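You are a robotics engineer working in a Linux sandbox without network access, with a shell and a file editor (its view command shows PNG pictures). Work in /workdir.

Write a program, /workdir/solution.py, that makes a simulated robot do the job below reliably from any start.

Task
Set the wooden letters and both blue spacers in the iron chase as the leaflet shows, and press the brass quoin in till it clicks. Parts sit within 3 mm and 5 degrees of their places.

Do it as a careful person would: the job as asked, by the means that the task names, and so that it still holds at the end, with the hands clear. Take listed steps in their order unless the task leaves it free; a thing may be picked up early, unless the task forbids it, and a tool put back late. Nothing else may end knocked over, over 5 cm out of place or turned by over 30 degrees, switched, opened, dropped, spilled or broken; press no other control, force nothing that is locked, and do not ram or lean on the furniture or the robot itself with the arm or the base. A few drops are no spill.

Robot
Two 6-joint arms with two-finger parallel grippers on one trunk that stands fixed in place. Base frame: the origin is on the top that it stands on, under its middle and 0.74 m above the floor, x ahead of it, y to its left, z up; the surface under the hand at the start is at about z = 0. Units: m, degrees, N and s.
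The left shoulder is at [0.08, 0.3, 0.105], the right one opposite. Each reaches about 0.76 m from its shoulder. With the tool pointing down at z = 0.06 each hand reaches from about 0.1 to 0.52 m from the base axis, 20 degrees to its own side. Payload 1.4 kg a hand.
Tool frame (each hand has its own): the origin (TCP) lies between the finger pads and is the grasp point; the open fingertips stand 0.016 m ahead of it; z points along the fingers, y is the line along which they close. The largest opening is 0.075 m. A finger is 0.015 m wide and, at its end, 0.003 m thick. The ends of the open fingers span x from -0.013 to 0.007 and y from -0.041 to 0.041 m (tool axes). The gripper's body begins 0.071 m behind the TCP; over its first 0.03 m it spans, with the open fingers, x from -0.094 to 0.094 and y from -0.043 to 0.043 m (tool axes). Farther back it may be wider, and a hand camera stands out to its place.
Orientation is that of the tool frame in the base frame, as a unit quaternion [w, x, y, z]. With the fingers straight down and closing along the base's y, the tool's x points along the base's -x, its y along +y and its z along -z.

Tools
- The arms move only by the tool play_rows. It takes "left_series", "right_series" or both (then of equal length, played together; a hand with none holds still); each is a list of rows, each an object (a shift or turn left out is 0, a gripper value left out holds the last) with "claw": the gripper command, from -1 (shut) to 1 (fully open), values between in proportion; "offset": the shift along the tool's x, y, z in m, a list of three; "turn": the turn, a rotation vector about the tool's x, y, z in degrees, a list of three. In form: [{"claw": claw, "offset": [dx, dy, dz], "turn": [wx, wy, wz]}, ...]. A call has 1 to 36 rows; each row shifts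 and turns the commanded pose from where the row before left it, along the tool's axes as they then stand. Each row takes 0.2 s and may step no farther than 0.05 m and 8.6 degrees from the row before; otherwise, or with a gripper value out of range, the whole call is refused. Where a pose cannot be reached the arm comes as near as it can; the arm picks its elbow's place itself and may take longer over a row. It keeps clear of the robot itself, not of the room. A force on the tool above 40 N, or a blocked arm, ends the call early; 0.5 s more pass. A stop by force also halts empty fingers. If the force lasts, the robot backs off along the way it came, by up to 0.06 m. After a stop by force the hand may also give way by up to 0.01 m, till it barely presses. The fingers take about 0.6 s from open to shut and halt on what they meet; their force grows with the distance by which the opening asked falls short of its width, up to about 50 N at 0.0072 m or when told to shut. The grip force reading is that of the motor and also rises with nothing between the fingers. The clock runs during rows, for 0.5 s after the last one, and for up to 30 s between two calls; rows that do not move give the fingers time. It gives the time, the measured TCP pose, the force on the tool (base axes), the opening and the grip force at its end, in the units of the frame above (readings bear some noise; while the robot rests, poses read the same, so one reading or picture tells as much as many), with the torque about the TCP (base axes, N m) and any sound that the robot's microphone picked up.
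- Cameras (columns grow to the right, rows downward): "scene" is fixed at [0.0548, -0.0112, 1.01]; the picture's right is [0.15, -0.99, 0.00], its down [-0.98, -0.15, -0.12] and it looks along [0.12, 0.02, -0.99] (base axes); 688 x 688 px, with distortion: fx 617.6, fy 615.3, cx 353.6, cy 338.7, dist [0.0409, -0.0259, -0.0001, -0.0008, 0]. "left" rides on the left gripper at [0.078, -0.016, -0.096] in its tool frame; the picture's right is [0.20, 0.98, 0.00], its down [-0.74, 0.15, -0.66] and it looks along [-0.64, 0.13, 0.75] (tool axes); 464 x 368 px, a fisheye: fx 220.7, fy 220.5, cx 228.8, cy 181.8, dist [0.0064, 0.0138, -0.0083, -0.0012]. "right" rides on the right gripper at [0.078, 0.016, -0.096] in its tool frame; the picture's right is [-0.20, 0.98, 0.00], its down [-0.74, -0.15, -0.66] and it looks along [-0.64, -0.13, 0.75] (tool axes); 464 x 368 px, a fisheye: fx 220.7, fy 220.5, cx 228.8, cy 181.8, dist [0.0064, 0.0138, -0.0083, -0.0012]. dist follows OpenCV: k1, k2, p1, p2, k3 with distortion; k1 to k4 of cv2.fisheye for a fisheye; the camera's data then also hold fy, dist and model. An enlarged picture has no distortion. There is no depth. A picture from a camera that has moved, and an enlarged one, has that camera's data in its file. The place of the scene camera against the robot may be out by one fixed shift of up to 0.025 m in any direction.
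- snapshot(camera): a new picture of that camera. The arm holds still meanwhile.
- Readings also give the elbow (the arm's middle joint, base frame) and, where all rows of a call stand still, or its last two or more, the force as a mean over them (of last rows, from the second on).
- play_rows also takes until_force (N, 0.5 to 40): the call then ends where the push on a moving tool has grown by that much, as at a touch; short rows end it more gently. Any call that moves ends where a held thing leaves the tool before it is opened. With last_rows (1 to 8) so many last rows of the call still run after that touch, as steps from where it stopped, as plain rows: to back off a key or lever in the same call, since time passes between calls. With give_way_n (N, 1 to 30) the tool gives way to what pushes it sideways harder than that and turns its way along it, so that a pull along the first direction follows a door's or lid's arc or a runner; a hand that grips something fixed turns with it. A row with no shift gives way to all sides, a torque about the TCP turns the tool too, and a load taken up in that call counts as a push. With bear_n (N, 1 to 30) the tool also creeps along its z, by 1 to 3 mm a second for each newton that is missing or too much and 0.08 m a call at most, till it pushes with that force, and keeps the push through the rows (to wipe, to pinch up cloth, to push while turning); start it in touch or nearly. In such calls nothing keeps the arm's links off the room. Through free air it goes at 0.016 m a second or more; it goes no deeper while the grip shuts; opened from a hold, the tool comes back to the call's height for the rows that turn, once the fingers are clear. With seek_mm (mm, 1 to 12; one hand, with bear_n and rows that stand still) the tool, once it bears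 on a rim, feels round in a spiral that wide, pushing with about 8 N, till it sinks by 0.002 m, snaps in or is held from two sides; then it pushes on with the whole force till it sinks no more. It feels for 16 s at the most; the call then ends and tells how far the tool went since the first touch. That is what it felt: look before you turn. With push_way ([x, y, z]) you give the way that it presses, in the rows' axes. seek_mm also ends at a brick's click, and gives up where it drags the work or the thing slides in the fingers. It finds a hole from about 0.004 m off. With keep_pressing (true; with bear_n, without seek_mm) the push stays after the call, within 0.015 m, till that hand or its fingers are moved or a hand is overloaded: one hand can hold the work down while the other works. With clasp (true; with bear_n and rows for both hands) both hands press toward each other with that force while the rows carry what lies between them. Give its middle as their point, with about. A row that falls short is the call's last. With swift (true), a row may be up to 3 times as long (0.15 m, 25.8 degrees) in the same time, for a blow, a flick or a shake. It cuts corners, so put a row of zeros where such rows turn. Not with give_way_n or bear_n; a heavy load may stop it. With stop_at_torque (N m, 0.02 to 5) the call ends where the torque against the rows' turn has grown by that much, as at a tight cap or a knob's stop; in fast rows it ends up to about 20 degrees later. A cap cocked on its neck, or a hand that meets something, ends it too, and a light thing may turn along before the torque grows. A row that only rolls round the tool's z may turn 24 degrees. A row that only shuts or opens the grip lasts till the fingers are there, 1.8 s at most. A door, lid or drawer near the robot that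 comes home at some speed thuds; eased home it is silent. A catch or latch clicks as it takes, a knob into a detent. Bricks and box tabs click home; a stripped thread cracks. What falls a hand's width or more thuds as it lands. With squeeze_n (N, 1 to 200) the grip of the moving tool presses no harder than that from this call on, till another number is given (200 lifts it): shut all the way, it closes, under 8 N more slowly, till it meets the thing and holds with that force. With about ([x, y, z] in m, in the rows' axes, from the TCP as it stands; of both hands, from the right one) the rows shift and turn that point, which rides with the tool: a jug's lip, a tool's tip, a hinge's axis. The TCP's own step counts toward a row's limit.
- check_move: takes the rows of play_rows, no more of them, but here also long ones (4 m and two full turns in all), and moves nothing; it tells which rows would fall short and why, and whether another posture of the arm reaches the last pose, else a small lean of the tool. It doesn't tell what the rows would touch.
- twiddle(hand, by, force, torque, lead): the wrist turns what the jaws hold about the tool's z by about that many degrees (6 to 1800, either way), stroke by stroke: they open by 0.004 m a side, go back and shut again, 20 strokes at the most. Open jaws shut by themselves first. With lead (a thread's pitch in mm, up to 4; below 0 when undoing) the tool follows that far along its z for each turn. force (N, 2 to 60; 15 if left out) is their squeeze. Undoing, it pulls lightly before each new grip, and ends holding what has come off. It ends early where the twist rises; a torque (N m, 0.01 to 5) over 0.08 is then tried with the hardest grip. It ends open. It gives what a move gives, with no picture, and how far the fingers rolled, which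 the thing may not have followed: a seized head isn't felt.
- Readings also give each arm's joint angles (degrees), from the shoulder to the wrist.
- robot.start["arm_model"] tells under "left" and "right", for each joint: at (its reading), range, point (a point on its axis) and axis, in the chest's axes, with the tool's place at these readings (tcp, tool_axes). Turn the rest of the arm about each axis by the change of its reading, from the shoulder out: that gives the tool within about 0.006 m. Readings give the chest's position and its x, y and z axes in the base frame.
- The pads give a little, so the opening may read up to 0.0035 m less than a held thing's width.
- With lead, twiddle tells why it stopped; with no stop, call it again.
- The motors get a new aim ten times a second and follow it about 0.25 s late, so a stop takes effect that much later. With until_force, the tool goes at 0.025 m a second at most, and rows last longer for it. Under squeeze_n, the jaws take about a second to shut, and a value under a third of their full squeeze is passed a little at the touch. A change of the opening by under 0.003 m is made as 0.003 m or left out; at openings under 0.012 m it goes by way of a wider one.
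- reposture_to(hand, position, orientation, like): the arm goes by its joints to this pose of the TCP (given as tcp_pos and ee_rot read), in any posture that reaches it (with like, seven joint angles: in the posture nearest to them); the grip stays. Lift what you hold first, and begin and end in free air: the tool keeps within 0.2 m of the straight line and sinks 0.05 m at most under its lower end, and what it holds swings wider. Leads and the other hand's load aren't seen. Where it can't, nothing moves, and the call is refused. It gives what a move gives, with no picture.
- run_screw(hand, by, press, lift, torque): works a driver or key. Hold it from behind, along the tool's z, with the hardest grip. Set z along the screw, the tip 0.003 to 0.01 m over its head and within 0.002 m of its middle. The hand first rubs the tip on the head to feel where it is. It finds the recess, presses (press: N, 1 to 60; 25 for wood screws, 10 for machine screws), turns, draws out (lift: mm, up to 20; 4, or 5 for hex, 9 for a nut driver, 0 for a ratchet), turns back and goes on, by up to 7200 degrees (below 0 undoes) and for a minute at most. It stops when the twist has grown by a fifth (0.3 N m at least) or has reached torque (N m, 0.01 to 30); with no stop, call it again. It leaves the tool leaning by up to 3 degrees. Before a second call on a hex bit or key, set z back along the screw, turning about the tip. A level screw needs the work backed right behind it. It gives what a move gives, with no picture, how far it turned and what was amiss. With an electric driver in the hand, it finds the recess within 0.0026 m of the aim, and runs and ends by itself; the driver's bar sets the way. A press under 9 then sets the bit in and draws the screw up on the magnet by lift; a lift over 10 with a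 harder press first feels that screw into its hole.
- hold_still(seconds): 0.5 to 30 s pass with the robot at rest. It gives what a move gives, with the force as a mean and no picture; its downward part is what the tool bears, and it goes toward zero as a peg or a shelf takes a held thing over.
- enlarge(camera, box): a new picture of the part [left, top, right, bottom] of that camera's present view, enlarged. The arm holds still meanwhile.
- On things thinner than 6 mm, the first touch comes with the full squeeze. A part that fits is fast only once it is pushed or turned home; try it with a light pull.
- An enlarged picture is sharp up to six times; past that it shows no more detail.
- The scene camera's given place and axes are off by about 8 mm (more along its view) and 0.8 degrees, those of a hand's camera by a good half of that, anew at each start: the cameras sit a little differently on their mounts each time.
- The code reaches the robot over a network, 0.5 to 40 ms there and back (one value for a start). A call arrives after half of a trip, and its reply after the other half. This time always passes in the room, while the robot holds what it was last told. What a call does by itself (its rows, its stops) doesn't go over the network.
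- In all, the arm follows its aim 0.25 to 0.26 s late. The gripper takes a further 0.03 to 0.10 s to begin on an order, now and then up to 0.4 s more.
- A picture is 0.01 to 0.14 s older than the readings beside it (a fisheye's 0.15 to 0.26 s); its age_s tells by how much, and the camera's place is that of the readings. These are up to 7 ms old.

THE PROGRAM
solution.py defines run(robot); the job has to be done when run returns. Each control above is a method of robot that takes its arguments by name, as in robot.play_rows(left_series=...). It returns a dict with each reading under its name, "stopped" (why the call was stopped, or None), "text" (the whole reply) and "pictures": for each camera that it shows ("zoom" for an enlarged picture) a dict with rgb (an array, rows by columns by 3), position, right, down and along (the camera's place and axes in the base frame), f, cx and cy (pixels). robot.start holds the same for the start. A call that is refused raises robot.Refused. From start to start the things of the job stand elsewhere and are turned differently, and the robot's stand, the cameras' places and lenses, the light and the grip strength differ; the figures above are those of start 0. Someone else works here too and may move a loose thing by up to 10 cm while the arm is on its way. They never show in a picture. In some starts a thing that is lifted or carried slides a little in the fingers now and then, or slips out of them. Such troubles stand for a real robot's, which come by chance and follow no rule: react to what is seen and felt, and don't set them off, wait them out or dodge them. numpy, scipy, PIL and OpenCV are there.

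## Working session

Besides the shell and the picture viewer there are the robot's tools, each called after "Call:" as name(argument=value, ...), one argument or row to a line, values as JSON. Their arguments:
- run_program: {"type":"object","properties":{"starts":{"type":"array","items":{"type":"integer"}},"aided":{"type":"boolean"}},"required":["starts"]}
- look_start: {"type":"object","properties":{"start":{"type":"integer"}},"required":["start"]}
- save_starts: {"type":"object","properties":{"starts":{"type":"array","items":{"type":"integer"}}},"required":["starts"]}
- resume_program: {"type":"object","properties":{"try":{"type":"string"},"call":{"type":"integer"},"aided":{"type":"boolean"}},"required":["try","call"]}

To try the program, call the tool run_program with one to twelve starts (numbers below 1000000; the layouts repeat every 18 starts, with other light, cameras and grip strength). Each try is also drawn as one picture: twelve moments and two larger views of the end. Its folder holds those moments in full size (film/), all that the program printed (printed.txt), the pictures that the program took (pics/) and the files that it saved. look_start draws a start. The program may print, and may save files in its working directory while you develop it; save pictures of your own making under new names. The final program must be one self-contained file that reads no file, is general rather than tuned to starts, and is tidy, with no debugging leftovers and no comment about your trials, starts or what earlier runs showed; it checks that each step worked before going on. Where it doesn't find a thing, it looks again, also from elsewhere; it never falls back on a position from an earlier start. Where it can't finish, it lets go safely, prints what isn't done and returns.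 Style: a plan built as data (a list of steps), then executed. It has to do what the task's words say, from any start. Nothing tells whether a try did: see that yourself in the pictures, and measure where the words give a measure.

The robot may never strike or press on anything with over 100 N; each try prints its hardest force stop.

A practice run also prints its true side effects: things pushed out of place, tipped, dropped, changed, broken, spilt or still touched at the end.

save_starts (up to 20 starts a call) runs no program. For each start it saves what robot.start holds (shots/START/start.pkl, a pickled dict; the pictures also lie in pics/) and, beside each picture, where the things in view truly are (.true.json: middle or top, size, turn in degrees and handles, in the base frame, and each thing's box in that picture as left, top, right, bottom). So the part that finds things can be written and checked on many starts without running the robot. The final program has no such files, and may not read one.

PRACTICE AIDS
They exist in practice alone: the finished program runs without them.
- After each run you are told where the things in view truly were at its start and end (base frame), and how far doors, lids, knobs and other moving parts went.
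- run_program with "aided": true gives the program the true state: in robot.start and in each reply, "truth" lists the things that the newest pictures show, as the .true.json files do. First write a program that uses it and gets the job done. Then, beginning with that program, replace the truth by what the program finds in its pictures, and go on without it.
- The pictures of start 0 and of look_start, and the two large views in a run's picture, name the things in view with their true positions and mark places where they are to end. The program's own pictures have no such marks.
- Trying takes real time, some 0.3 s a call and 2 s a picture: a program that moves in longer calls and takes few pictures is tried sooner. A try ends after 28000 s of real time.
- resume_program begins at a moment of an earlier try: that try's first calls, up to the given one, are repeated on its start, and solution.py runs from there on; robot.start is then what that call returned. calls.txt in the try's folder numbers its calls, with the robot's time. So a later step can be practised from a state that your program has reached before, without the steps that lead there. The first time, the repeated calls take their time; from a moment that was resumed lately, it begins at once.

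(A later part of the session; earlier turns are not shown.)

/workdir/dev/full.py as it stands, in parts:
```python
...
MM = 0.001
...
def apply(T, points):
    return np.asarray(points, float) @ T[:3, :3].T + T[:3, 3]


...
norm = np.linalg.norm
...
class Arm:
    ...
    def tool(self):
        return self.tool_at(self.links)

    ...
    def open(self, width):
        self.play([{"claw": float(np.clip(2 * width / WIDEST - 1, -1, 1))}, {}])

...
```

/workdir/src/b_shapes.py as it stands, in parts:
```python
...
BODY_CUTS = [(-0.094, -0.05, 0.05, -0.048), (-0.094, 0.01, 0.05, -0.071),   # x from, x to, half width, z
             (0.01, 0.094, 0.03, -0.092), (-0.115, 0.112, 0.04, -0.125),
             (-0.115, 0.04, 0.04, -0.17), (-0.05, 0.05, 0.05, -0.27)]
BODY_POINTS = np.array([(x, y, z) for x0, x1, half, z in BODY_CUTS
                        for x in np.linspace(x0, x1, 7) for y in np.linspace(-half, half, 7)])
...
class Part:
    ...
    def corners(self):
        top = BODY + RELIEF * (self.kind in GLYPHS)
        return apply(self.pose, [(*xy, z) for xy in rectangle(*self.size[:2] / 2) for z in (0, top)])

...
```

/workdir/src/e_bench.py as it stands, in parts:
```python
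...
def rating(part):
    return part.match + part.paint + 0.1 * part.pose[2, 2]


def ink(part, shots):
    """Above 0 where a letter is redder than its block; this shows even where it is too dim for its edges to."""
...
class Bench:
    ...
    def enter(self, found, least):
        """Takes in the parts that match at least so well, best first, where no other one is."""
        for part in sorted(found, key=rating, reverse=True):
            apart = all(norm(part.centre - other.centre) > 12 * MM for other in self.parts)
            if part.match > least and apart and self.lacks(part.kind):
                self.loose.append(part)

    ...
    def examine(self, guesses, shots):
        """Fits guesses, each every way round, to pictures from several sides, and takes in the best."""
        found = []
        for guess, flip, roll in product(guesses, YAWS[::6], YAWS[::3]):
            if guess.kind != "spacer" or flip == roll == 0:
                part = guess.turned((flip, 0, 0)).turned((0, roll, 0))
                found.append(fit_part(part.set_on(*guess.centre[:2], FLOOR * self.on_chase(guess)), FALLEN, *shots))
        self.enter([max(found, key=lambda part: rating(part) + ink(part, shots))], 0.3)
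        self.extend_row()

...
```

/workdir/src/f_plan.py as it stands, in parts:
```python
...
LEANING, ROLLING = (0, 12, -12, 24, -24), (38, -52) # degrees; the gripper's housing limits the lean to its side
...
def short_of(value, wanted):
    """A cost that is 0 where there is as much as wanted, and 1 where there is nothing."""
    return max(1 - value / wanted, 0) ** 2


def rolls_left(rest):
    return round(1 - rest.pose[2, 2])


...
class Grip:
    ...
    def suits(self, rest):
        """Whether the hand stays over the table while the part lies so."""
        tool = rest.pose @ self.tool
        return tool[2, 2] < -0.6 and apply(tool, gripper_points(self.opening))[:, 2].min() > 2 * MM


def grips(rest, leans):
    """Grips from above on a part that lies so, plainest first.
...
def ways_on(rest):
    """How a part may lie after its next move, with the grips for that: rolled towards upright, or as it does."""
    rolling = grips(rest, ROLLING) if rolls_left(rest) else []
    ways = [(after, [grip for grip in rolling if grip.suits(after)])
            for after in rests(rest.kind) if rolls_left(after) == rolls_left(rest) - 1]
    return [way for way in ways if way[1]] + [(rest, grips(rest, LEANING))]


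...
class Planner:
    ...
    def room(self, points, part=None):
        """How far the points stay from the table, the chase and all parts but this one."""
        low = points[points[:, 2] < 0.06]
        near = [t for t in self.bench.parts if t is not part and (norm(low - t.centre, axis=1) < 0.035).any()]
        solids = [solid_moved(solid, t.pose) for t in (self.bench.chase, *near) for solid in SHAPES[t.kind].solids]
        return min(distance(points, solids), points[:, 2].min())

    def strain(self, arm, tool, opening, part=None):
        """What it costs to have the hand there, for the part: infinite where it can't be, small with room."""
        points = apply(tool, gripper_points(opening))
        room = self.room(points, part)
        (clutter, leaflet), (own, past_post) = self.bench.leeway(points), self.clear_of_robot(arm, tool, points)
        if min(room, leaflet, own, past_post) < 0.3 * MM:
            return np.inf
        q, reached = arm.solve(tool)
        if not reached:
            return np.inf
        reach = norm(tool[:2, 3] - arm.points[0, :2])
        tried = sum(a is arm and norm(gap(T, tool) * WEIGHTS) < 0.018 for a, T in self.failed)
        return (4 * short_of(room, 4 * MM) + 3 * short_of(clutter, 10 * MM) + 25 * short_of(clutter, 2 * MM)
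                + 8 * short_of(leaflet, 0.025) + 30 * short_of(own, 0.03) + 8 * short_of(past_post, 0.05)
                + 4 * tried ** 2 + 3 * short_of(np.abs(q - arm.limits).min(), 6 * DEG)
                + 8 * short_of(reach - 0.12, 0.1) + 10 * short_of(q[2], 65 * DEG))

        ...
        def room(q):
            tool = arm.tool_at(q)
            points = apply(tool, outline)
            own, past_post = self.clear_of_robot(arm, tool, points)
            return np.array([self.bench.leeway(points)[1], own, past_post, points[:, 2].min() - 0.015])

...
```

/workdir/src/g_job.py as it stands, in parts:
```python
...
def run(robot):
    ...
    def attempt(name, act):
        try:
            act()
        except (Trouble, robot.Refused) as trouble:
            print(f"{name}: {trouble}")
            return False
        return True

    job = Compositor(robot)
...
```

View /workdir/pics/a.png

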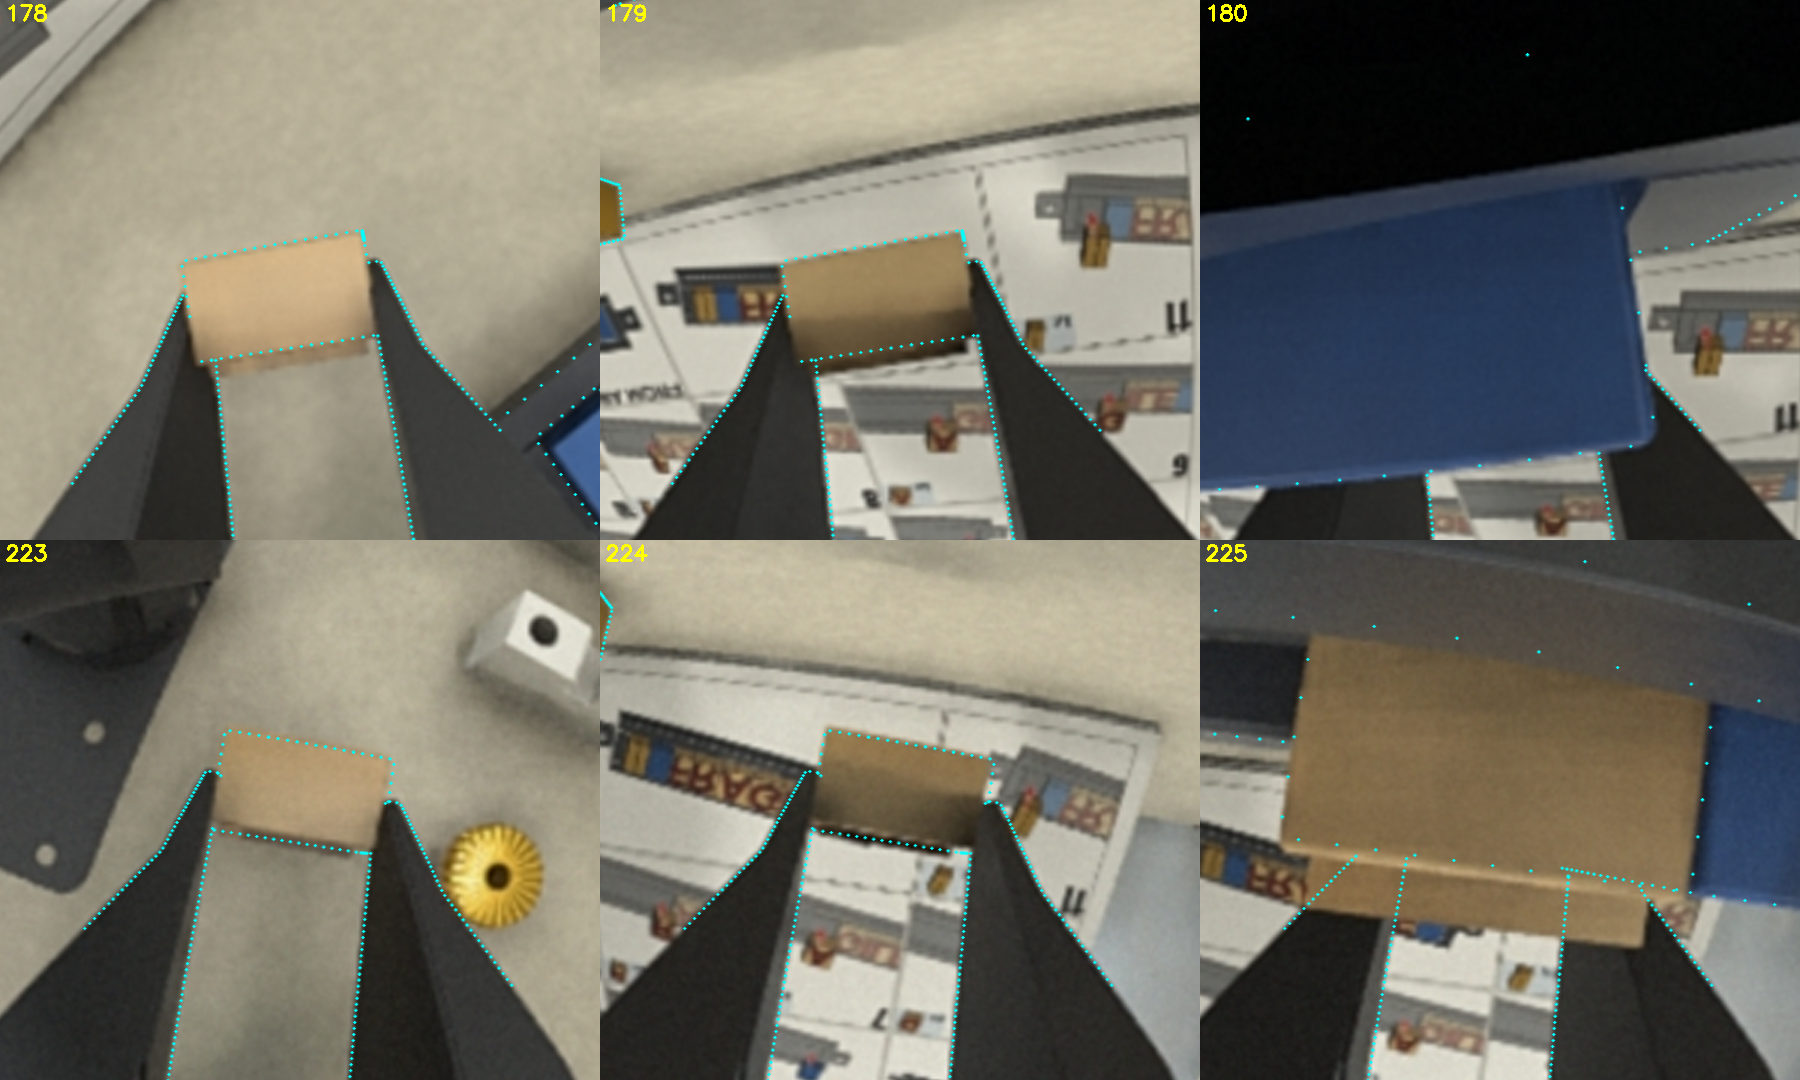

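```bash
cd /workdir && python3 - <<'EOF'
def sub(f,a,b):
    s=open(f).read();assert s.count(a)==1,(f,a,s.count(a));open(f,'w').write(s.replace(a,b))
sub('src/g_job.py','''            print(f"{name}: {trouble}")
''','''            print(f"{name}: {trouble}")
            for arm in job.arms:        # a stop of one arm moves the robot's aim for both
                arm.aim = None
''')
sub('src/e_bench.py','''        self.enter([max(found, key=lambda part: rating(part) + ink(part, shots))], 0.3)
''','''        found = [part for part in found if part.corners[:, 2].min() > -4 * MM] or found
        self.enter([max(found, key=lambda part: rating(part) + ink(part, shots))], 0.3)
''')
sub('src/f_plan.py','[:, 2].min() > 2 * MM','[:, 2].min() > 1.5 * MM')
sub('src/f_plan.py','''    rolling = grips(rest, ROLLING) if rolls_left(rest) else []
''','''    rolling = [grip for grip in grips(rest, ROLLING) if grip.suits(rest)] if rolls_left(rest) else []
''')
sub('src/b_shapes.py','''             (0.01, 0.094, 0.03, -0.092), (-0.115, 0.112, 0.04, -0.125),
''','''             (0.01, 0.094, 0.03, -0.092), (0.01, 0.103, 0.035, -0.108), (-0.115, 0.112, 0.04, -0.125),
''')
sub('src/f_plan.py','''        reach = norm(tool[:2, 3] - arm.points[0, :2])
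        tried''','''        reach, body = norm(tool[:2, 3] - arm.points[0, :2]), self.room(apply(tool, BODY_POINTS), part)
        tried''')
sub('src/f_plan.py','''        return (4 * short_of(room, 4 * MM) + 3 * short_of(clutter, 10 * MM) + 25 * short_of(clutter, 2 * MM)
                + 8 * short_of(leaflet, 0.025) + 30 * short_of(own, 0.03) + 8 * short_of(past_post, 0.05)
''','''        return (4 * short_of(room, 4 * MM) + 6 * short_of(body, 12 * MM)
                + 3 * short_of(clutter, 10 * MM) + 25 * short_of(clutter, 2 * MM)
                + 8 * short_of(leaflet, 0.025) + 30 * short_of(own, 0.03) + 8 * short_of(past_post, 0.05)
''')
EOF
./build.sh dev dev/inj_drop.py; OMP_NUM_THREADS=1 python3 dev/t44.py | head -20; grep -n "PLAN\|INJECT\|EXAM" runs/027_start10/dbg.txt | tail -4 | cut -c1-120;  grep -n "PLAN\|INJECT\|EXAM" runs/027_start7/dbg.txt | tail -4| cut -c1-120
```

```text
I [-1.  0.  0.] [([0.0, 0.0, 1.0], 8, 7.4), ([-1.0, 0.0, 0.0], 240, 0.0)]
I [0. 1. 0.] [([0.0, 0.0, 1.0], 24, 5.6), ([0.0, 1.0, 0.0], 240, 0.0)]
I [ 0.  0. -1.] [([-1.0, 0.0, 0.0], 12, 6.4), ([0.0, 1.0, 0.0], 36, 5.6), ([1.0, 0.0, 0.0], 12, 6.4), ([0.0, -1.0, 0.0], 36, 5.6), ([0.0, 0.0, -1.0], 240, 0.0)]
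F [-1.  0.  0.] [([0.0, 0.0, 1.0], 20, 5.6), ([-1.0, 0.0, 0.0], 240, 0.0)]
F [0. 1. 0.] [([0.0, 0.0, 1.0], 24, 5.6), ([0.0, 1.0, 0.0], 240, 0.0)]
F [ 0.  0. -1.] [([-1.0, 0.0, 0.0], 18, 5.6), ([0.0, 1.0, 0.0], 36, 5.6), ([1.0, 0.0, 0.0], 18, 5.6), ([0.0, -1.0, 0.0], 36, 5.6), ([0.0, 0.0, -1.0], 240, 0.0)]
L [-1.  0.  0.] [([0.0, 0.0, 1.0], 24, 5.6), ([-1.0, 0.0, 0.0], 240, 0.0)]
L [0. 1. 0.] [([0.0, 0.0, 1.0], 24, 5.6), ([0.0, 1.0, 0.0], 240, 0.0)]
L [ 0.  0. -1.] [([-1.0, 0.0, 0.0], 24, 5.6), ([0.0, 1.0, 0.0], 36, 5.6), ([1.0, 0.0, 0.0], 24, 5.6), ([0.0, -1.0, 0.0], 36, 5.6), ([0.0, 0.0, -1.0], 240, 0.0)]
A [-1.  0.  0.] [([0.0, 0.0, 1.0], 24, 5.6), ([-1.0, 0.0, 0.0], 240, 0.0)]
A [0. 1. 0.] [([0.0, 0.0, 1.0], 24, 5.6), ([0.0, 1.0, 0.0], 240, 0.0)]
A [ 0.  0. -1.] [([-1.0, 0.0, 0.0], 36, 5.6), ([0.0, 1.0, 0.0], 36, 5.6), ([1.0, 0.0, 0.0], 36, 5.6), ([0.0, -1.0, 0.0], 36, 5.6), ([0.0, 0.0, -1.0], 240, 0.0)]
spacer [-1.  0.  0.] [([0.0, 0.0, 1.0], 24, 5.6), ([-1.0, 0.0, 0.0], 240, 0.0)]
spacer [0. 1. 0.] [([0.0, 0.0, 1.0], 24, 5.6), ([0.0, 1.0, 0.0], 240, 0.0)]
spacer [ 0.  0. -1.] [([-1.0, 0.0, 0.0], 24, 5.6), ([0.0, 1.0, 0.0], 36, 5.6), ([1.0, 0.0, 0.0], 24, 5.6), ([0.0, -1.0, 0.0], 36, 5.6), ([0.0, 0.0, -1.0], 240, 0.0)]
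quoin [-1.  0.  0.] [([0.0, 0.0, 1.0], 24, 5.6), ([-1.0, 0.0, 0.0], 240, 0.0)]
quoin [0. 1. 0.] [([0.0, 0.0, 1.0], 24, 5.6), ([0.0, 1.0, 0.0], 240, 0.0)]
quoin [ 0.  0. -1.] [([-1.0, 0.0, 0.0], 24, 5.6), ([0.0, 1.0, 0.0], 36, 5.6), ([1.0, 0.0, 0.0], 24, 5.6), ([0.0, -1.0, 0.0], 36, 5.6), ([0.0, 0.0, -1.0], 240, 0.0)]
5.6 [np.float64(-0.79), np.float64(-1.2), np.float64(-0.62), np.float64(4.7)]
5.6 [np.float64(-0.79), np.float64(-5.2), np.float64(-0.62), np.float64(4.7)]
329:[332 562.9 p141] PLAN 2 L direct left cost 0.0 0.0 w 36 from [359.16  20.29   0.  ] -89 to [229.65  20.83   6.  ] -9
374:[366 609.6 p155] PLAN 3 I direct right cost 1.13 0.0 w 36 from [ 217.88 -211.      0.  ] 148 to [229.61   4.77   6. 
394:[381 635.0 p160] INJECT drop I [241.58  10.93  93.  ]
412:[404 679.8 p168] EXAMINE 5 [('I', 0.66, 0.36, [1.0, 0.04, -0.05], 'TRUE err [ 0.67 -0.36 -0.1 ] yaw 1.9 tilt 90')]
185:[189 263.1 p92] INJECT drop I [349.94 359.85  92.36]
190:[195 271.1 p95] PLAN 3 I stopover left cost 0.96 0.0 w 12 from [395.87 370.93   0.  ] 11 to [136.  72.   0.] 90 up [
219:[216 303.2 p103] INJECT drop I [159.28  96.54  86.26]
238:[240 353.5 p111] EXAMINE 5 [('I', 0.84, 0.39, [1.0, -0.04, -0.07], 'TRUE err [ 0.07  0.49 -0.29] yaw -70.6 tilt 90')
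```

Call:
run_program(
  starts=[7,10,5,11,14,17],
  aided=true,
)

```text
start 7: the program ran to its end; ended at 1388 s after 810 calls; force stops 0; side effects: none; picture: runs/028_start7/film.png
truly, at the start (base frame, m): blue spacer middle [0.302, 0.012, 0.01], turned -76.0 degrees; letter e block middle [0.276, 0.255, 0.012], turned -119.0 degrees; letter l block middle [0.273, -0.299, 0.012], turned -76.0 degrees; letter i block middle [0.335, 0.341, 0.012], turned 131.0 degrees; letter g block middle [0.396, 0.244, 0.012], turned 114.0 degrees; letter a block middle [0.343, -0.182, 0.012], turned 48.0 degrees; letter r block middle [0.353, 0.157, 0.012], turned -6.0 degrees; letter f block middle [0.389, 0.071, 0.012], turned 158.0 degrees; blue spacer middle [0.361, 0.017, 0.01], turned 116.0 degrees; spring quoin middle [0.288, -0.108, 0.01], turned -111.0 degrees; paper fence middle [0.377, 0.41, 0.008], turned -90.0 degrees; thumb nut middle [0.292, 0.405, 0.008], turned -90.0 degrees; bearing cap middle [0.392, 0.47, 0.008], turned -93.0 degrees; bearing block middle [0.298, 0.47, 0.018], turned -88.0 degrees; thumb nut middle [0.207, 0.405, 0.008], turned -90.0 degrees; bearing cap middle [0.392, 0.53, 0.008], turned -93.0 degrees
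truly, at the end (base frame, m): blue spacer middle [0.227, 0.004, 0.016], turned -90.0 degrees; letter e block middle [0.227, 0.156, 0.018], turned -90.0 degrees; letter l block middle [0.227, 0.136, 0.018], turned -90.0 degrees; letter i block middle [0.227, 0.12, 0.018], turned 90.0 degrees; letter g block middle [0.227, 0.1, 0.018], turned -90.0 degrees; letter a block middle [0.227, 0.072, 0.018], turned -90.0 degrees; letter r block middle [0.227, 0.045, 0.018], turned -90.0 degrees; letter f block middle [0.227, 0.024, 0.018], turned -90.0 degrees; blue spacer middle [0.227, 0.178, 0.016], turned 90.0 degrees; spring quoin middle [0.227, -0.019, 0.016], turned -89.0 degrees; bearing block middle [0.206, 0.47, 0.018], turned -92.0 degrees; bearing block middle [0.298, 0.47, 0.018], turned -88.0 degrees; thumb nut middle [0.207, 0.405, 0.008], turned -90.0 degrees; thumb nut middle [0.292, 0.405, 0.008], turned -90.0 degrees; bearing cap middle [0.392, 0.47, 0.008], turned -93.0 degrees; paper fence middle [0.377, 0.41, 0.008], turned -90.0 degrees
set the A in place 6: dropped
set the A in place 6: dropped
set the R in place 7: dropped
set the R in place 7: dropped
set the F in place 8: the F is not where it was
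Done.

start 10: the program ran to its end; ended at 1408 s after 848 calls; force stops 0; side effects: none; picture: runs/028_start10/film.png
truly, at the start (base frame, m): blue spacer middle [0.312, 0.128, 0.01], turned -25.0 degrees; letter e block middle [0.109, -0.062, 0.012], turned -56.0 degrees; letter l block middle [0.374, -0.214, 0.012], turned -173.0 degrees; letter i block middle [0.216, -0.201, 0.012], turned 148.0 degrees; letter g block middle [0.374, 0.215, 0.012], turned -51.0 degrees; letter a block middle [0.177, 0.15, 0.012], turned 10.0 degrees; letter r block middle [0.354, -0.071, 0.012], turned 154.0 degrees; letter f block middle [0.176, -0.081, 0.012], turned -155.0 degrees; blue spacer middle [0.282, -0.025, 0.01], turned 109.0 degrees; spring quoin middle [0.165, -0.201, 0.01], turned -134.0 degrees; paper fence middle [0.377, 0.31, 0.008], turned -90.0 degrees; bearing cap middle [0.392, 0.37, 0.008], turned -93.0 degrees; thumb nut middle [0.292, 0.305, 0.008], turned -90.0 degrees; bearing block middle [0.298, 0.37, 0.018], turned -88.0 degrees; bearing cap middle [0.392, 0.43, 0.008], turned -93.0 degrees; bearing block middle [0.298, 0.43, 0.018], turned -88.0 degrees
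truly, at the end (base frame, m): blue spacer middle [0.227, 0.078, 0.016], turned -90.0 degrees; letter e block middle [0.227, 0.056, 0.018], turned -90.0 degrees; letter l block middle [0.227, 0.036, 0.018], turned -90.0 degrees; letter i block middle [0.227, 0.02, 0.018], turned 90.0 degrees; letter g block middle [0.227, 0.0, 0.018], turned -90.0 degrees; letter a block middle [0.227, -0.028, 0.018], turned -90.0 degrees; letter r block middle [0.227, -0.055, 0.018], turned -90.0 degrees; letter f block middle [0.227, -0.076, 0.018], turned -90.0 degrees; blue spacer middle [0.227, -0.096, 0.016], turned 90.0 degrees; spring quoin middle [0.227, -0.119, 0.016], turned -90.0 degrees; bearing block middle [0.206, 0.43, 0.018], turned -92.0 degrees; bearing block middle [0.298, 0.43, 0.018], turned -88.0 degrees; bearing block middle [0.206, 0.37, 0.018], turned -92.0 degrees; bearing block middle [0.298, 0.37, 0.018], turned -88.0 degrees; bearing cap middle [0.392, 0.43, 0.008], turned -93.0 degrees; thumb nut middle [0.207, 0.305, 0.008], turned -90.0 degrees
set the spacer in place 1: dropped
set the L in place 3: dropped
set the L in place 3: dropped
set the L in place 3: the right arm stopped: stopped in row 7 (right hand): the held thing left the tool; the commanded pose is now the measured one
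set the L in place 3: the L did not get down to the table
set the I in place 4: dropped
set the I in place 4: the I has shifted in the fingers
Done.

start 5: the program ran to its end; ended at 1149 s after 717 calls; force stops 0; side effects: none; picture: runs/028_start5/film.png
truly, at the start (base frame, m): blue spacer middle [0.135, 0.197, 0.01], turned 162.0 degrees; letter e block middle [0.302, 0.343, 0.012], turned 100.0 degrees; letter l block middle [0.326, -0.164, 0.012], turned 140.0 degrees; letter i block middle [0.348, 0.129, 0.012], turned -50.0 degrees; letter g block middle [0.182, 0.112, 0.012], turned -62.0 degrees; letter a block middle [0.187, 0.195, 0.012], turned 15.0 degrees; letter r block middle [0.159, 0.031, 0.012], turned 92.0 degrees; letter f block middle [0.403, 0.402, 0.012], turned -119.0 degrees; blue spacer middle [0.373, -0.017, 0.01], turned 17.0 degrees; spring quoin middle [0.295, -0.042, 0.01], turned 82.0 degrees; paper fence middle [0.427, 0.46, 0.008], turned -90.0 degrees; thumb nut middle [0.342, 0.455, 0.008], turned -90.0 degrees; leaflet middle [0.583, 0.167, 0.133], turned -84.0 degrees; thumb nut middle [0.257, 0.455, 0.008], turned -90.0 degrees; bearing block middle [0.348, 0.52, 0.018], turned -88.0 degrees; bearing cap middle [0.442, 0.52, 0.008], turned -93.0 degrees
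truly, at the end (base frame, m): blue spacer middle [0.277, 0.053, 0.016], turned 90.0 degrees; letter e block middle [0.277, 0.206, 0.018], turned -90.0 degrees; letter l block middle [0.277, 0.186, 0.018], turned -90.0 degrees; letter i block middle [0.277, 0.17, 0.018], turned -90.0 degrees; letter g block middle [0.277, 0.15, 0.018], turned -90.0 degrees; letter a block middle [0.277, 0.122, 0.018], turned -90.0 degrees; letter r block middle [0.277, 0.095, 0.018], turned -90.0 degrees; letter f block middle [0.277, 0.074, 0.018], turned -91.0 degrees; blue spacer middle [0.277, 0.228, 0.016], turned -90.0 degrees; spring quoin middle [0.277, 0.031, 0.016], turned 90.0 degrees; thumb nut middle [0.257, 0.455, 0.008], turned -90.0 degrees; bearing block middle [0.348, 0.52, 0.018], turned -88.0 degrees; thumb nut middle [0.342, 0.455, 0.008], turned -90.0 degrees; bearing cap middle [0.442, 0.52, 0.008], turned -93.0 degrees; paper fence middle [0.427, 0.46, 0.008], turned -90.0 degrees
set the E in place 2: dropped
set the E in place 2: the E did not get down to the table
set the E in place 2: the E is not where it was
set the E in place 2: dropped
set the L in place 3: dropped
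set the A in place 6: dropped
Done.

start 11: the program ran to its end; ended at 1111 s after 532 calls; force stops 0; side effects: none; picture: runs/028_start11/film.png
truly, at the start (base frame, m): blue spacer middle [0.185, 0.051, 0.01], turned 34.0 degrees; letter e block middle [0.203, 0.117, 0.012], turned 74.0 degrees; letter l block middle [0.141, -0.189, 0.012], turned -159.0 degrees; letter i block middle [0.421, 0.094, 0.012], turned -134.0 degrees; letter g block middle [0.366, 0.128, 0.012], turned -21.0 degrees; letter a block middle [0.226, -0.191, 0.012], turned 160.0 degrees; letter r block middle [0.149, -0.081, 0.012], turned 34.0 degrees; letter f block middle [0.378, 0.226, 0.012], turned -173.0 degrees; blue spacer middle [0.312, -0.212, 0.01], turned 157.0 degrees; spring quoin middle [0.288, -0.367, 0.01], turned -46.0 degrees; paper fence middle [0.427, 0.31, 0.008], turned -90.0 degrees; thumb nut middle [0.342, 0.305, 0.008], turned -90.0 degrees; bearing block middle [0.348, 0.37, 0.018], turned -88.0 degrees; bearing cap middle [0.442, 0.37, 0.008], turned -93.0 degrees; bearing block middle [0.348, 0.43, 0.018], turned -88.0 degrees; thumb nut middle [0.257, 0.305, 0.008], turned -90.0 degrees
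truly, at the end (base frame, m): blue spacer middle [0.187, 0.017, 0.011], turned -167.0 degrees; letter e block middle [0.168, 0.097, 0.012], turned 61.0 degrees; letter l block middle [0.141, -0.189, 0.012], turned -159.0 degrees; letter i block middle [0.421, 0.094, 0.012], turned -134.0 degrees; letter g block middle [0.366, 0.128, 0.012], turned -21.0 degrees; letter a block middle [0.226, -0.191, 0.012], turned 160.0 degrees; letter r block middle [0.149, -0.081, 0.012], turned 34.0 degrees; letter f block middle [0.378, 0.226, 0.012], turned -173.0 degrees; blue spacer middle [0.277, 0.078, 0.016], turned -90.0 degrees; spring quoin middle [0.288, -0.367, 0.01], turned -46.0 degrees; bearing block middle [0.256, 0.43, 0.018], turned -92.0 degrees; bearing block middle [0.256, 0.37, 0.018], turned -92.0 degrees; bearing block middle [0.348, 0.43, 0.018], turned -88.0 degrees; bearing block middle [0.348, 0.37, 0.018], turned -88.0 degrees; thumb nut middle [0.257, 0.305, 0.008], turned -90.0 degrees; bearing cap middle [0.442, 0.43, 0.008], turned -93.0 degrees
set the spacer in place 1: dropped
set the spacer in place 1: the left arm stopped: out of reach
set the E in place 2: dropped
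set the E in place 2: dropped
set the E in place 2: the E was not found
set the E in place 2: dropped
Not done: set the E in place 2, set the L in place 3, set the I in place 4, set the G in place 5, set the A in place 6, set the R in place 7, set the F in place 8, set the spacer in place 9, set the quoin in place 10, press the quoin in

start 14: the program ran to its end; ended at 1330 s after 841 calls; force stops 0; side effects: none; picture: runs/028_start14/film.png
truly, at the start (base frame, m): blue spacer middle [0.411, 0.003, 0.01], turned -53.0 degrees; letter e block middle [0.417, 0.321, 0.012], turned 46.0 degrees; letter l block middle [0.338, -0.225, 0.012], turned 152.0 degrees; letter i block middle [0.057, -0.094, 0.012], turned -2.0 degrees; letter g block middle [0.43, 0.243, 0.012], turned 55.0 degrees; letter a block middle [0.308, 0.266, 0.012], turned -119.0 degrees; letter r block middle [0.251, -0.121, 0.012], turned -131.0 degrees; letter f block middle [0.172, 0.339, 0.012], turned 74.0 degrees; blue spacer middle [0.347, -0.142, 0.01], turned -61.0 degrees; spring quoin middle [0.153, 0.061, 0.01], turned 154.0 degrees; paper fence middle [0.427, 0.41, 0.008], turned -90.0 degrees; thumb nut middle [0.342, 0.405, 0.008], turned -90.0 degrees; bearing block middle [0.348, 0.47, 0.018], turned -88.0 degrees; thumb nut middle [0.257, 0.405, 0.008], turned -90.0 degrees; bearing cap middle [0.442, 0.47, 0.008], turned -93.0 degrees; bearing block middle [0.256, 0.47, 0.018], turned -92.0 degrees
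truly, at the end (base frame, m): blue spacer middle [0.277, 0.178, 0.016], turned -90.0 degrees; letter e block middle [0.277, 0.156, 0.018], turned -90.0 degrees; letter l block middle [0.277, 0.136, 0.018], turned -90.0 degrees; letter i block middle [0.277, 0.12, 0.018], turned -90.0 degrees; letter g block middle [0.277, 0.1, 0.018], turned -90.0 degrees; letter a block middle [0.277, 0.072, 0.018], turned -90.0 degrees; letter r block middle [0.277, 0.045, 0.018], turned -90.0 degrees; letter f block middle [0.277, 0.024, 0.018], turned -90.0 degrees; blue spacer middle [0.277, 0.004, 0.016], turned -90.0 degrees; spring quoin middle [0.277, -0.019, 0.016], turned 89.0 degrees; bearing block middle [0.256, 0.47, 0.018], turned -92.0 degrees; thumb nut middle [0.257, 0.405, 0.008], turned -90.0 degrees; bearing block middle [0.348, 0.47, 0.018], turned -88.0 degrees; thumb nut middle [0.342, 0.405, 0.008], turned -90.0 degrees; bearing cap middle [0.442, 0.53, 0.008], turned -93.0 degrees; bearing cap middle [0.442, 0.47, 0.008], turned -93.0 degrees
set the E in place 2: the E is not where it was
set the L in place 3: dropped
set the E in place 2: dropped
set the E in place 2: dropped
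set the E in place 2: dropped
set the I in place 4: the I did not go into the chase
Done.

start 17: the program ran to its end; ended at 1351 s after 795 calls; force stops 0; side effects: none; picture: runs/028_start17/film.png
truly, at the start (base frame, m): blue spacer middle [0.358, 0.192, 0.01], turned 98.0 degrees; letter e block middle [0.454, 0.137, 0.012], turned 13.0 degrees; letter l block middle [0.123, -0.051, 0.012], turned -9.0 degrees; letter i block middle [0.319, 0.24, 0.012], turned -43.0 degrees; letter g block middle [0.209, -0.027, 0.012], turned 163.0 degrees; letter a block middle [0.326, -0.188, 0.012], turned 145.0 degrees; letter r block middle [0.287, -0.284, 0.012], turned 25.0 degrees; letter f block middle [0.278, 0.286, 0.012], turned 90.0 degrees; blue spacer middle [0.2, -0.174, 0.01], turned -169.0 degrees; spring quoin middle [0.412, -0.045, 0.01], turned 10.0 degrees; paper fence middle [0.427, 0.36, 0.008], turned -90.0 degrees; thumb nut middle [0.342, 0.355, 0.008], turned -90.0 degrees; bearing block middle [0.348, 0.42, 0.018], turned -88.0 degrees; bearing cap middle [0.442, 0.42, 0.008], turned -93.0 degrees; thumb nut middle [0.257, 0.355, 0.008], turned -90.0 degrees; bearing block middle [0.256, 0.42, 0.018], turned -92.0 degrees
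truly, at the end (base frame, m): blue spacer middle [0.277, 0.128, 0.016], turned 90.0 degrees; letter e block middle [0.277, 0.106, 0.018], turned -90.0 degrees; letter l block middle [0.277, 0.086, 0.018], turned -90.0 degrees; letter i block middle [0.277, 0.07, 0.018], turned -90.0 degrees; letter g block middle [0.277, 0.05, 0.018], turned -90.0 degrees; letter a block middle [0.277, 0.022, 0.018], turned -90.0 degrees; letter r block middle [0.277, -0.005, 0.018], turned -90.0 degrees; letter f block middle [0.277, -0.027, 0.018], turned -90.0 degrees; blue spacer middle [0.277, -0.047, 0.016], turned -90.0 degrees; spring quoin middle [0.277, -0.069, 0.016], turned 90.0 degrees; bearing block middle [0.256, 0.48, 0.018], turned -92.0 degrees; bearing block middle [0.256, 0.42, 0.018], turned -92.0 degrees; bearing block middle [0.348, 0.48, 0.018], turned -88.0 degrees; bearing block middle [0.348, 0.42, 0.018], turned -88.0 degrees; thumb nut middle [0.257, 0.355, 0.008], turned -90.0 degrees; thumb nut middle [0.342, 0.355, 0.008], turned -90.0 degrees
set the E in place 2: dropped
set the E in place 2: the E did not get down to the table
set the E in place 2: dropped
set the E in place 2: dropped
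set the E in place 2: dropped
set the A in place 6: the right arm stopped: stopped in row 7 (right hand): the held thing left the tool; the commanded pose is now the measured one
Done.
```

```bash
cd /workdir && grep -E "NOTE|TROUBLE|INJECT|REFUSED|PLAN|EXAMINE|UNSEEN" runs/028_start11/dbg.txt | cut -c1-230 | head -70
```

```text
[ 55  72.8 p37] PLAN 0 spacer direct left cost 0.0 0.0 w 36 from [185.87  60.59   0.  ] 35 to [277.52  83.51   6.  ] -90 up [0. 0. 1.] [0. 0. 1.] t 0.1
[ 70  99.2 p42] INJECT drop spacer [290.34  99.88  90.32]
[ 70  99.2 p42] TROUBLE dropped
[ 77 109.0 p45]   UNSEEN [('blue spacer', [0.275, 0.017, 0.022], 0.0, 101)]
[ 94 148.3 p49] EXAMINE 5 [('spacer', 0.79, 0.0, [-0.96, 0.22, -0.18], 'TRUE err [0.24 0.8  0.08] yaw 64.1 tilt 101')]
[ 97 155.8 p50]   UNSEEN [('blue spacer', [0.275, 0.017, 0.022], 0.0, 101)]
[ 97 155.8 p50] PLAN 0 spacer stopover left cost 18.76 0.0 w 20 from [269.93  20.24  23.91] 64 to [116.  48.  11.] 0 up [-1.   0.2 -0.2] [-1.  0.  0.] t 5.6
[107 177.3 p53] NOTE play_rows None ['left hand out of reach, approached as far as the arm can: row 5 (row 5: joint 4 at its end (1 is at the shoulder); short by 0.004 m and 0.0 degrees)']
[107 177.3 p53] TROUBLE the left arm stopped: out of reach
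[119 198.4 p55]   UNSEEN [('blue spacer', [0.183, 0.018, 0.011], -139.0, 90)]
[119 198.4 p55] PLAN 0 spacer direct right cost 0.05 0.0 w 36 from [ 314.81 -201.37    0.  ] 158 to [277.52  83.51   6.  ] -90 up [0. 0. 1.] [0. 0. 1.] t 0.1
[156 250.0 p70]   UNSEEN [('blue spacer', [0.183, 0.018, 0.011], -139.0, 90)]
[156 250.0 p70] PLAN 1 E direct left cost 0.62 0.56 w 36 from [202.49 127.09   0.  ] 75 to [277.7   61.28   6.  ] -90 up [0. 0. 1.] [0. 0. 1.] t 0.1
[169 272.2 p74] INJECT drop E [177.62 130.57  99.04]
[169 272.2 p74] TROUBLE dropped
[177 282.8 p78]   UNSEEN [('blue spacer', [0.183, 0.018, 0.011], -139.0, 90), ('letter e block', [0.117, 0.08, 0.011], -139.0, 90)]
[191 317.4 p81] EXAMINE 4 [('E', 0.78, 0.35, [1.0, 0.04, -0.04], 'TRUE err [-1.31 -0.96  0.33] yaw 64.7 tilt 90')]
[195 329.2 p83]   UNSEEN [('blue spacer', [0.183, 0.018, 0.011], -139.0, 90), ('letter e block', [0.117, 0.08, 0.011], -139.0, 90)]
[195 329.2 p83] PLAN 1 E stopover left cost 17.37 0.0 w 36 from [113.06  99.97  11.78] 106 to [179.34 121.    10.85] -150 up [ 1.  0. -0.] [1. 0. 0.] t 5.4
[208 354.6 p87] INJECT drop E [135.57  66.47  97.11]
[208 354.6 p87] TROUBLE dropped
[217 364.4 p92]   UNSEEN [('blue spacer', [0.187, 0.017, 0.011], -167.0, 90), ('letter e block', [0.133, 0.031, 0.011], 66.0, 90)]
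[237 417.2 p96] EXAMINE 5 []
[237 417.2 p96] TROUBLE the E was not found
[244 430.7 p100]   UNSEEN [('blue spacer', [0.187, 0.017, 0.011], -167.0, 90), ('letter e block', [0.173, 0.086, 0.011], -117.0, 90)]
[264 482.6 p104] EXAMINE 5 [('E', 0.65, -0.09, [0.99, 0.02, 0.16], 'TRUE err [-1.47 -1.34  1.68] yaw -0.3 tilt 90')]
[268 494.6 p106]   UNSEEN [('blue spacer', [0.187, 0.017, 0.011], -167.0, 90), ('letter e block', [0.173, 0.086, 0.011], -117.0, 90)]
[268 494.6 p106] PLAN 1 E stopover left cost 9.14 6.44 w 36 from [177.34 104.86  10.87] 63 to [370.  40.   0.] 120 up [1.  0.  0.2] [0. 0. 1.] t 1.8
[281 518.4 p110] INJECT drop E [138.54 112.98  89.44]
[281 518.4 p110] TROUBLE dropped
[289 528.8 p114]   UNSEEN [('blue spacer', [0.187, 0.017, 0.011], -167.0, 90), ('letter e block', [0.132, 0.05, 0.012], -162.0, 180)]
[303 563.9 p117] EXAMINE 4 [('E', 0.88, 0.0, [-1.0, -0.03, 0.09], 'TRUE err [-1.5  -1.61  1.15] yaw -0.5 tilt 180')]
[307 574.7 p119]   UNSEEN [('blue spacer', [0.187, 0.017, 0.011], -167.0, 90), ('letter e block', [0.132, 0.05, 0.012], -162.0, 180)]
[307 574.7 p119] PLAN 1 E stopover right cost 17.12 0.0 w 23 from [142.09  62.22  12.14] -162 to [179.    97.34  10.85] 60 up [-1.  -0.   0.1] [-1.  0.  0.] t 6.6
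[333 620.6 p130]   UNSEEN [('blue spacer', [0.187, 0.017, 0.011], -167.0, 90), ('letter e block', [0.184, 0.099, 0.012], 59.0, 180)]
[352 672.3 p134] EXAMINE 5 [('E', 0.89, 0.0, [-0.05, 0.05, -1.0], 'TRUE err [-0.69  0.28 -0.44] yaw 88.7 tilt 180')]
[356 684.6 p136]   UNSEEN [('blue spacer', [0.187, 0.017, 0.011], -167.0, 90), ('letter e block', [0.184, 0.099, 0.012], 59.0, 180)]
[356 684.6 p136] PLAN 1 E stopover right cost 32.47 0.0 w 22 from [184.37 108.56  22.93] 148 to [168.  106.   22.8] 0 up [-0.1  0.1 -1. ] [ 0.  0. -1.] t 17.8
[382 742.2 p147]   UNSEEN [('blue spacer', [0.187, 0.017, 0.011], -167.0, 90), ('letter e block', [0.167, 0.098, 0.012], 62.0, 180)]
[402 796.5 p151] EXAMINE 5 [('E', 0.94, 0.0, [-0.03, 0.01, -1.0], 'TRUE err [-0.46  0.26 -0.29] yaw 37.5 tilt 180')]
[406 808.6 p153]   UNSEEN [('blue spacer', [0.187, 0.017, 0.011], -167.0, 90), ('letter e block', [0.167, 0.098, 0.012], 62.0, 180)]
[406 808.6 p153] PLAN 1 E stopover right cost 32.44 0.0 w 22 from [167.35 107.96  23.11] 100 to [168.  106.   22.8] 0 up [-0.  0. -1.] [ 0.  0. -1.] t 17.6
[452 917.0 p168] EXAMINE 5 [('E', 0.92, 0.0, [-0.04, 0.02, -1.0], '')]
[456 929.3 p170] PLAN 1 E stopover right cost 32.44 0.0 w 22 from [168.58 105.78  23.32] 104 to [168.  106.   22.8] 0 up [-0.  0. -1.] [ 0.  0. -1.] t 17.7
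[502 1040.2 p185] EXAMINE 5 [('E', 0.94, 0.0, [-0.04, 0.04, -1.0], '')]
[506 1052.8 p187] PLAN 1 E stopover right cost 32.44 0.0 w 22 from [167.72 106.11  23.12] 154 to [168.  106.   22.8] 0 up [-0.  0. -1.] [ 0.  0. -1.] t 18.5
[532 1110.2 p198]   UNSEEN [('blue spacer', [0.187, 0.017, 0.011], -167.0, 90), ('letter e block', [0.168, 0.097, 0.012], 61.0, 180)]
```

```bash
cd /workdir && for r in 028_start10 028_start5 028_start17 028_start14; do echo == $r; grep -E -B9 "TROUBLE.*(did not get down|has shifted|did not go into)" runs/$r/dbg.txt | grep -v locate | cut -c1-220; done
```

```text
== 028_start10
[285 451.1 p125]   go r [327.35  79.47  22.2 ] miss [-2.26 -3.09  7.28 -0.83  0.51 -0.03] F [-1.0, -1.0, 8.0]
[286 451.1 p126]   held L 0.41 slid [0. 0. 0. 0. 0. 0.] in chase [-112.65   84.47   22.94] [-24.22  86.95  22.93] TRUE err [-8.11 -4.27 13.05] yaw 0.0 tilt 95
[287 453.3 p126]   go r [327.35  79.47  22.2 ] miss [-2.54 -3.64  6.41 -0.48  0.23  0.15] F [2.3, 1.5, 6.7]
[288 453.3 p127]   held L 0.41 slid [0. 0. 0. 0. 0. 0.] in chase [-112.99   84.69   22.68] [-23.95  87.37  23.55] TRUE err [-7.86 -4.92 12.73] yaw -2.1 tilt 94
[289 455.8 p127]   go r [327.35  79.47  15.2 ] miss [-2.22 -2.73 13.41 -0.26  0.12  0.19] F [-2.1, -3.1, 10.7]
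[290 455.8 p128]   held L 0.41 slid [0. 0. 0. 0. 0. 0.] in chase [-113.59   84.98   22.59] [-23.89  87.49  23.67] TRUE err [-8.56 -4.32 12.63] yaw -2.0 tilt 94
[290 455.8 p128] TROUBLE the L did not get down to the table
--
[529 921.4 p211]   go r [331.16  64.96  73.  ] miss [ 0.93  0.92  1.99  0.18 -0.13 -0.02] F [0.7, 0.9, -1.2]
[530 921.4 p212]   held I 1.0 slid [0. 0. 0. 0. 0. 0.] in chase [-116.9    88.92   55.75] [-23.68  84.95  24.27] TRUE err [ 0.46  0.04 -0.72] yaw -84.7 tilt 90
[530 921.4 p212]   via 2
[533 930.3 p212]   go r [304.82  38.    73.  ] miss [-0.69  0.36 -2.43  0.07  0.67  0.51] F [-0.5, 0.4, 1.0]
[534 930.3 p213]   held I 1.0 slid [0. 0. 0. 0. 0. 0.] in chase [-67.77  89.78  42.81] [ -0.33  -0.74 -89.24] TRUE err [ 0.52  0.75 -0.8 ] yaw -1.4 tilt 4
[535 932.9 p213]   go r [304.82  38.    32.41] miss [-0.25  0.69 -1.08 -0.11  0.18  0.35] F [-0.5, 0.4, 1.6]
[536 932.9 p214] TROUBLE the I has shifted in the fingers
== 028_start5
[139 212.4 p70]   go l [243.08 -28.99  73.  ] miss [ 0.26  1.95 -2.81  0.7  -0.49 -0.08] F [-2.7, 1.5, -0.8]
[140 212.4 p71]   held E 1.0 slid [0. 0. 0. 0. 0. 0.] in chase [165.42 -66.86  43.22] [ 0.87  0.45 29.63] TRUE err [2.26 0.14 1.62] yaw 1.1 tilt 7
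[141 215.0 p71]   go l [243.08 -28.99  31.19] miss [ 0.01 -0.58 -2.2   0.2  -0.09 -0.04] F [0.7, -0.3, 1.6]
[142 215.0 p72]   held E 0.53 slid [-5.1   0.   -0.33  0.    0.    0.  ] in chase [170.25 -72.85   7.57] [ 0.11  0.12 29.45] TRUE err [-0.56 -1.63  5.97] yaw 0.9 tilt 6
[143 217.2 p72]   go l [245.55 -27.56  19.95] miss [-2.45 -1.03  6.35 -0.8   1.4   0.07] F [-3.1, 1.8, 3.5]
[144 217.2 p73]   held E 0.53 slid [0. 0. 0. 0. 0. 0.] in chase [170.37 -72.83   6.86] [-1.58 -0.63 29.65] TRUE err [-0.27 -1.52  5.26] yaw 1.1 tilt 4
[144 217.2 p73] TROUBLE the E did not get down to the table
== 028_start17
[137 220.8 p66]   go r [360.68  31.22  73.  ] miss [ 0.28  1.55  0.47  0.11 -0.05  0.14] F [-3.6, -4.2, -1.7]
[138 220.8 p67]   held E 0.44 slid [0. 0. 0. 0. 0. 0.] in chase [ 8.77 87.92 59.02] [-23.74 -87.5  -23.57] TRUE err [ 3.86 -2.7   8.06] yaw 28.1 tilt 86
[139 223.4 p67]   go r [360.68  31.22  30.34] miss [ 0.52  0.71  2.2   0.42 -0.14 -0.06] F [-0.5, 1.5, 1.8]
[140 223.4 p68]   held E 0.44 slid [0. 0. 0. 0. 0. 0.] in chase [ 8.91 87.88 19.28] [-23.65 -87.2  -23.6 ] TRUE err [ 3.8  -2.83  7.37] yaw 27.1 tilt 86
[141 225.7 p68]   go r [360.68  31.22  23.34] miss [ 0.81  1.4   9.54  0.49 -0.16  0.24] F [-2.3, -2.0, 3.5]
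[142 225.7 p69]   held E 0.44 slid [0. 0. 0. 0. 0. 0.] in chase [ 8.84 88.07 19.06] [-23.45 -87.28 -23.39] TRUE err [ 3.95 -2.74  7.15] yaw 27.4 tilt 86
[142 225.7 p69] TROUBLE the E did not get down to the table
== 028_start14
[558 902.8 p234]   go l [276.41 111.37  34.05] miss [-0.54 -0.08  7.01 -0.18  0.15  0.3 ] F [-2.1, 0.6, 6.5]
[559 902.8 p235]   held I 1.0 slid [0. 0. 0. 0. 0. 0.] in chase [-34.5    1.15  13.23] [-0.29 -0.1   0.3 ] TRUE err [ 0.07 -0.45 -2.37] yaw -0.6 tilt 2
[560 905.2 p235]   go l [271.61 111.36  46.45] miss [-0.74 -0.03 -0.02  0.04  0.29  0.11] F [1.7, -0.1, -1.3]
[561 905.2 p236]   held I 1.0 slid [0. 0. 0. 0. 0. 0.] in chase [-33.52  -2.56  18.11] [-0.14 -0.11  0.1 ] TRUE err [ 0.34 -0.43 -1.49] yaw 0.2 tilt 1
[562 907.6 p236]   go l [271.61 111.36  34.05] miss [ 0.28 -0.6   7.31 -0.45 -0.14 -0.26] F [2.4, -3.1, 9.0]
[563 907.6 p237]   held I 1.0 slid [0. 0. 0. 0. 0. 0.] in chase [-33.76  -2.45  13.87] [ 0.11 -0.34 -0.37] TRUE err [ 0.4  -0.15 -1.73] yaw -0.3 tilt 1
[563 907.6 p237] TROUBLE the I did not go into the chase
```

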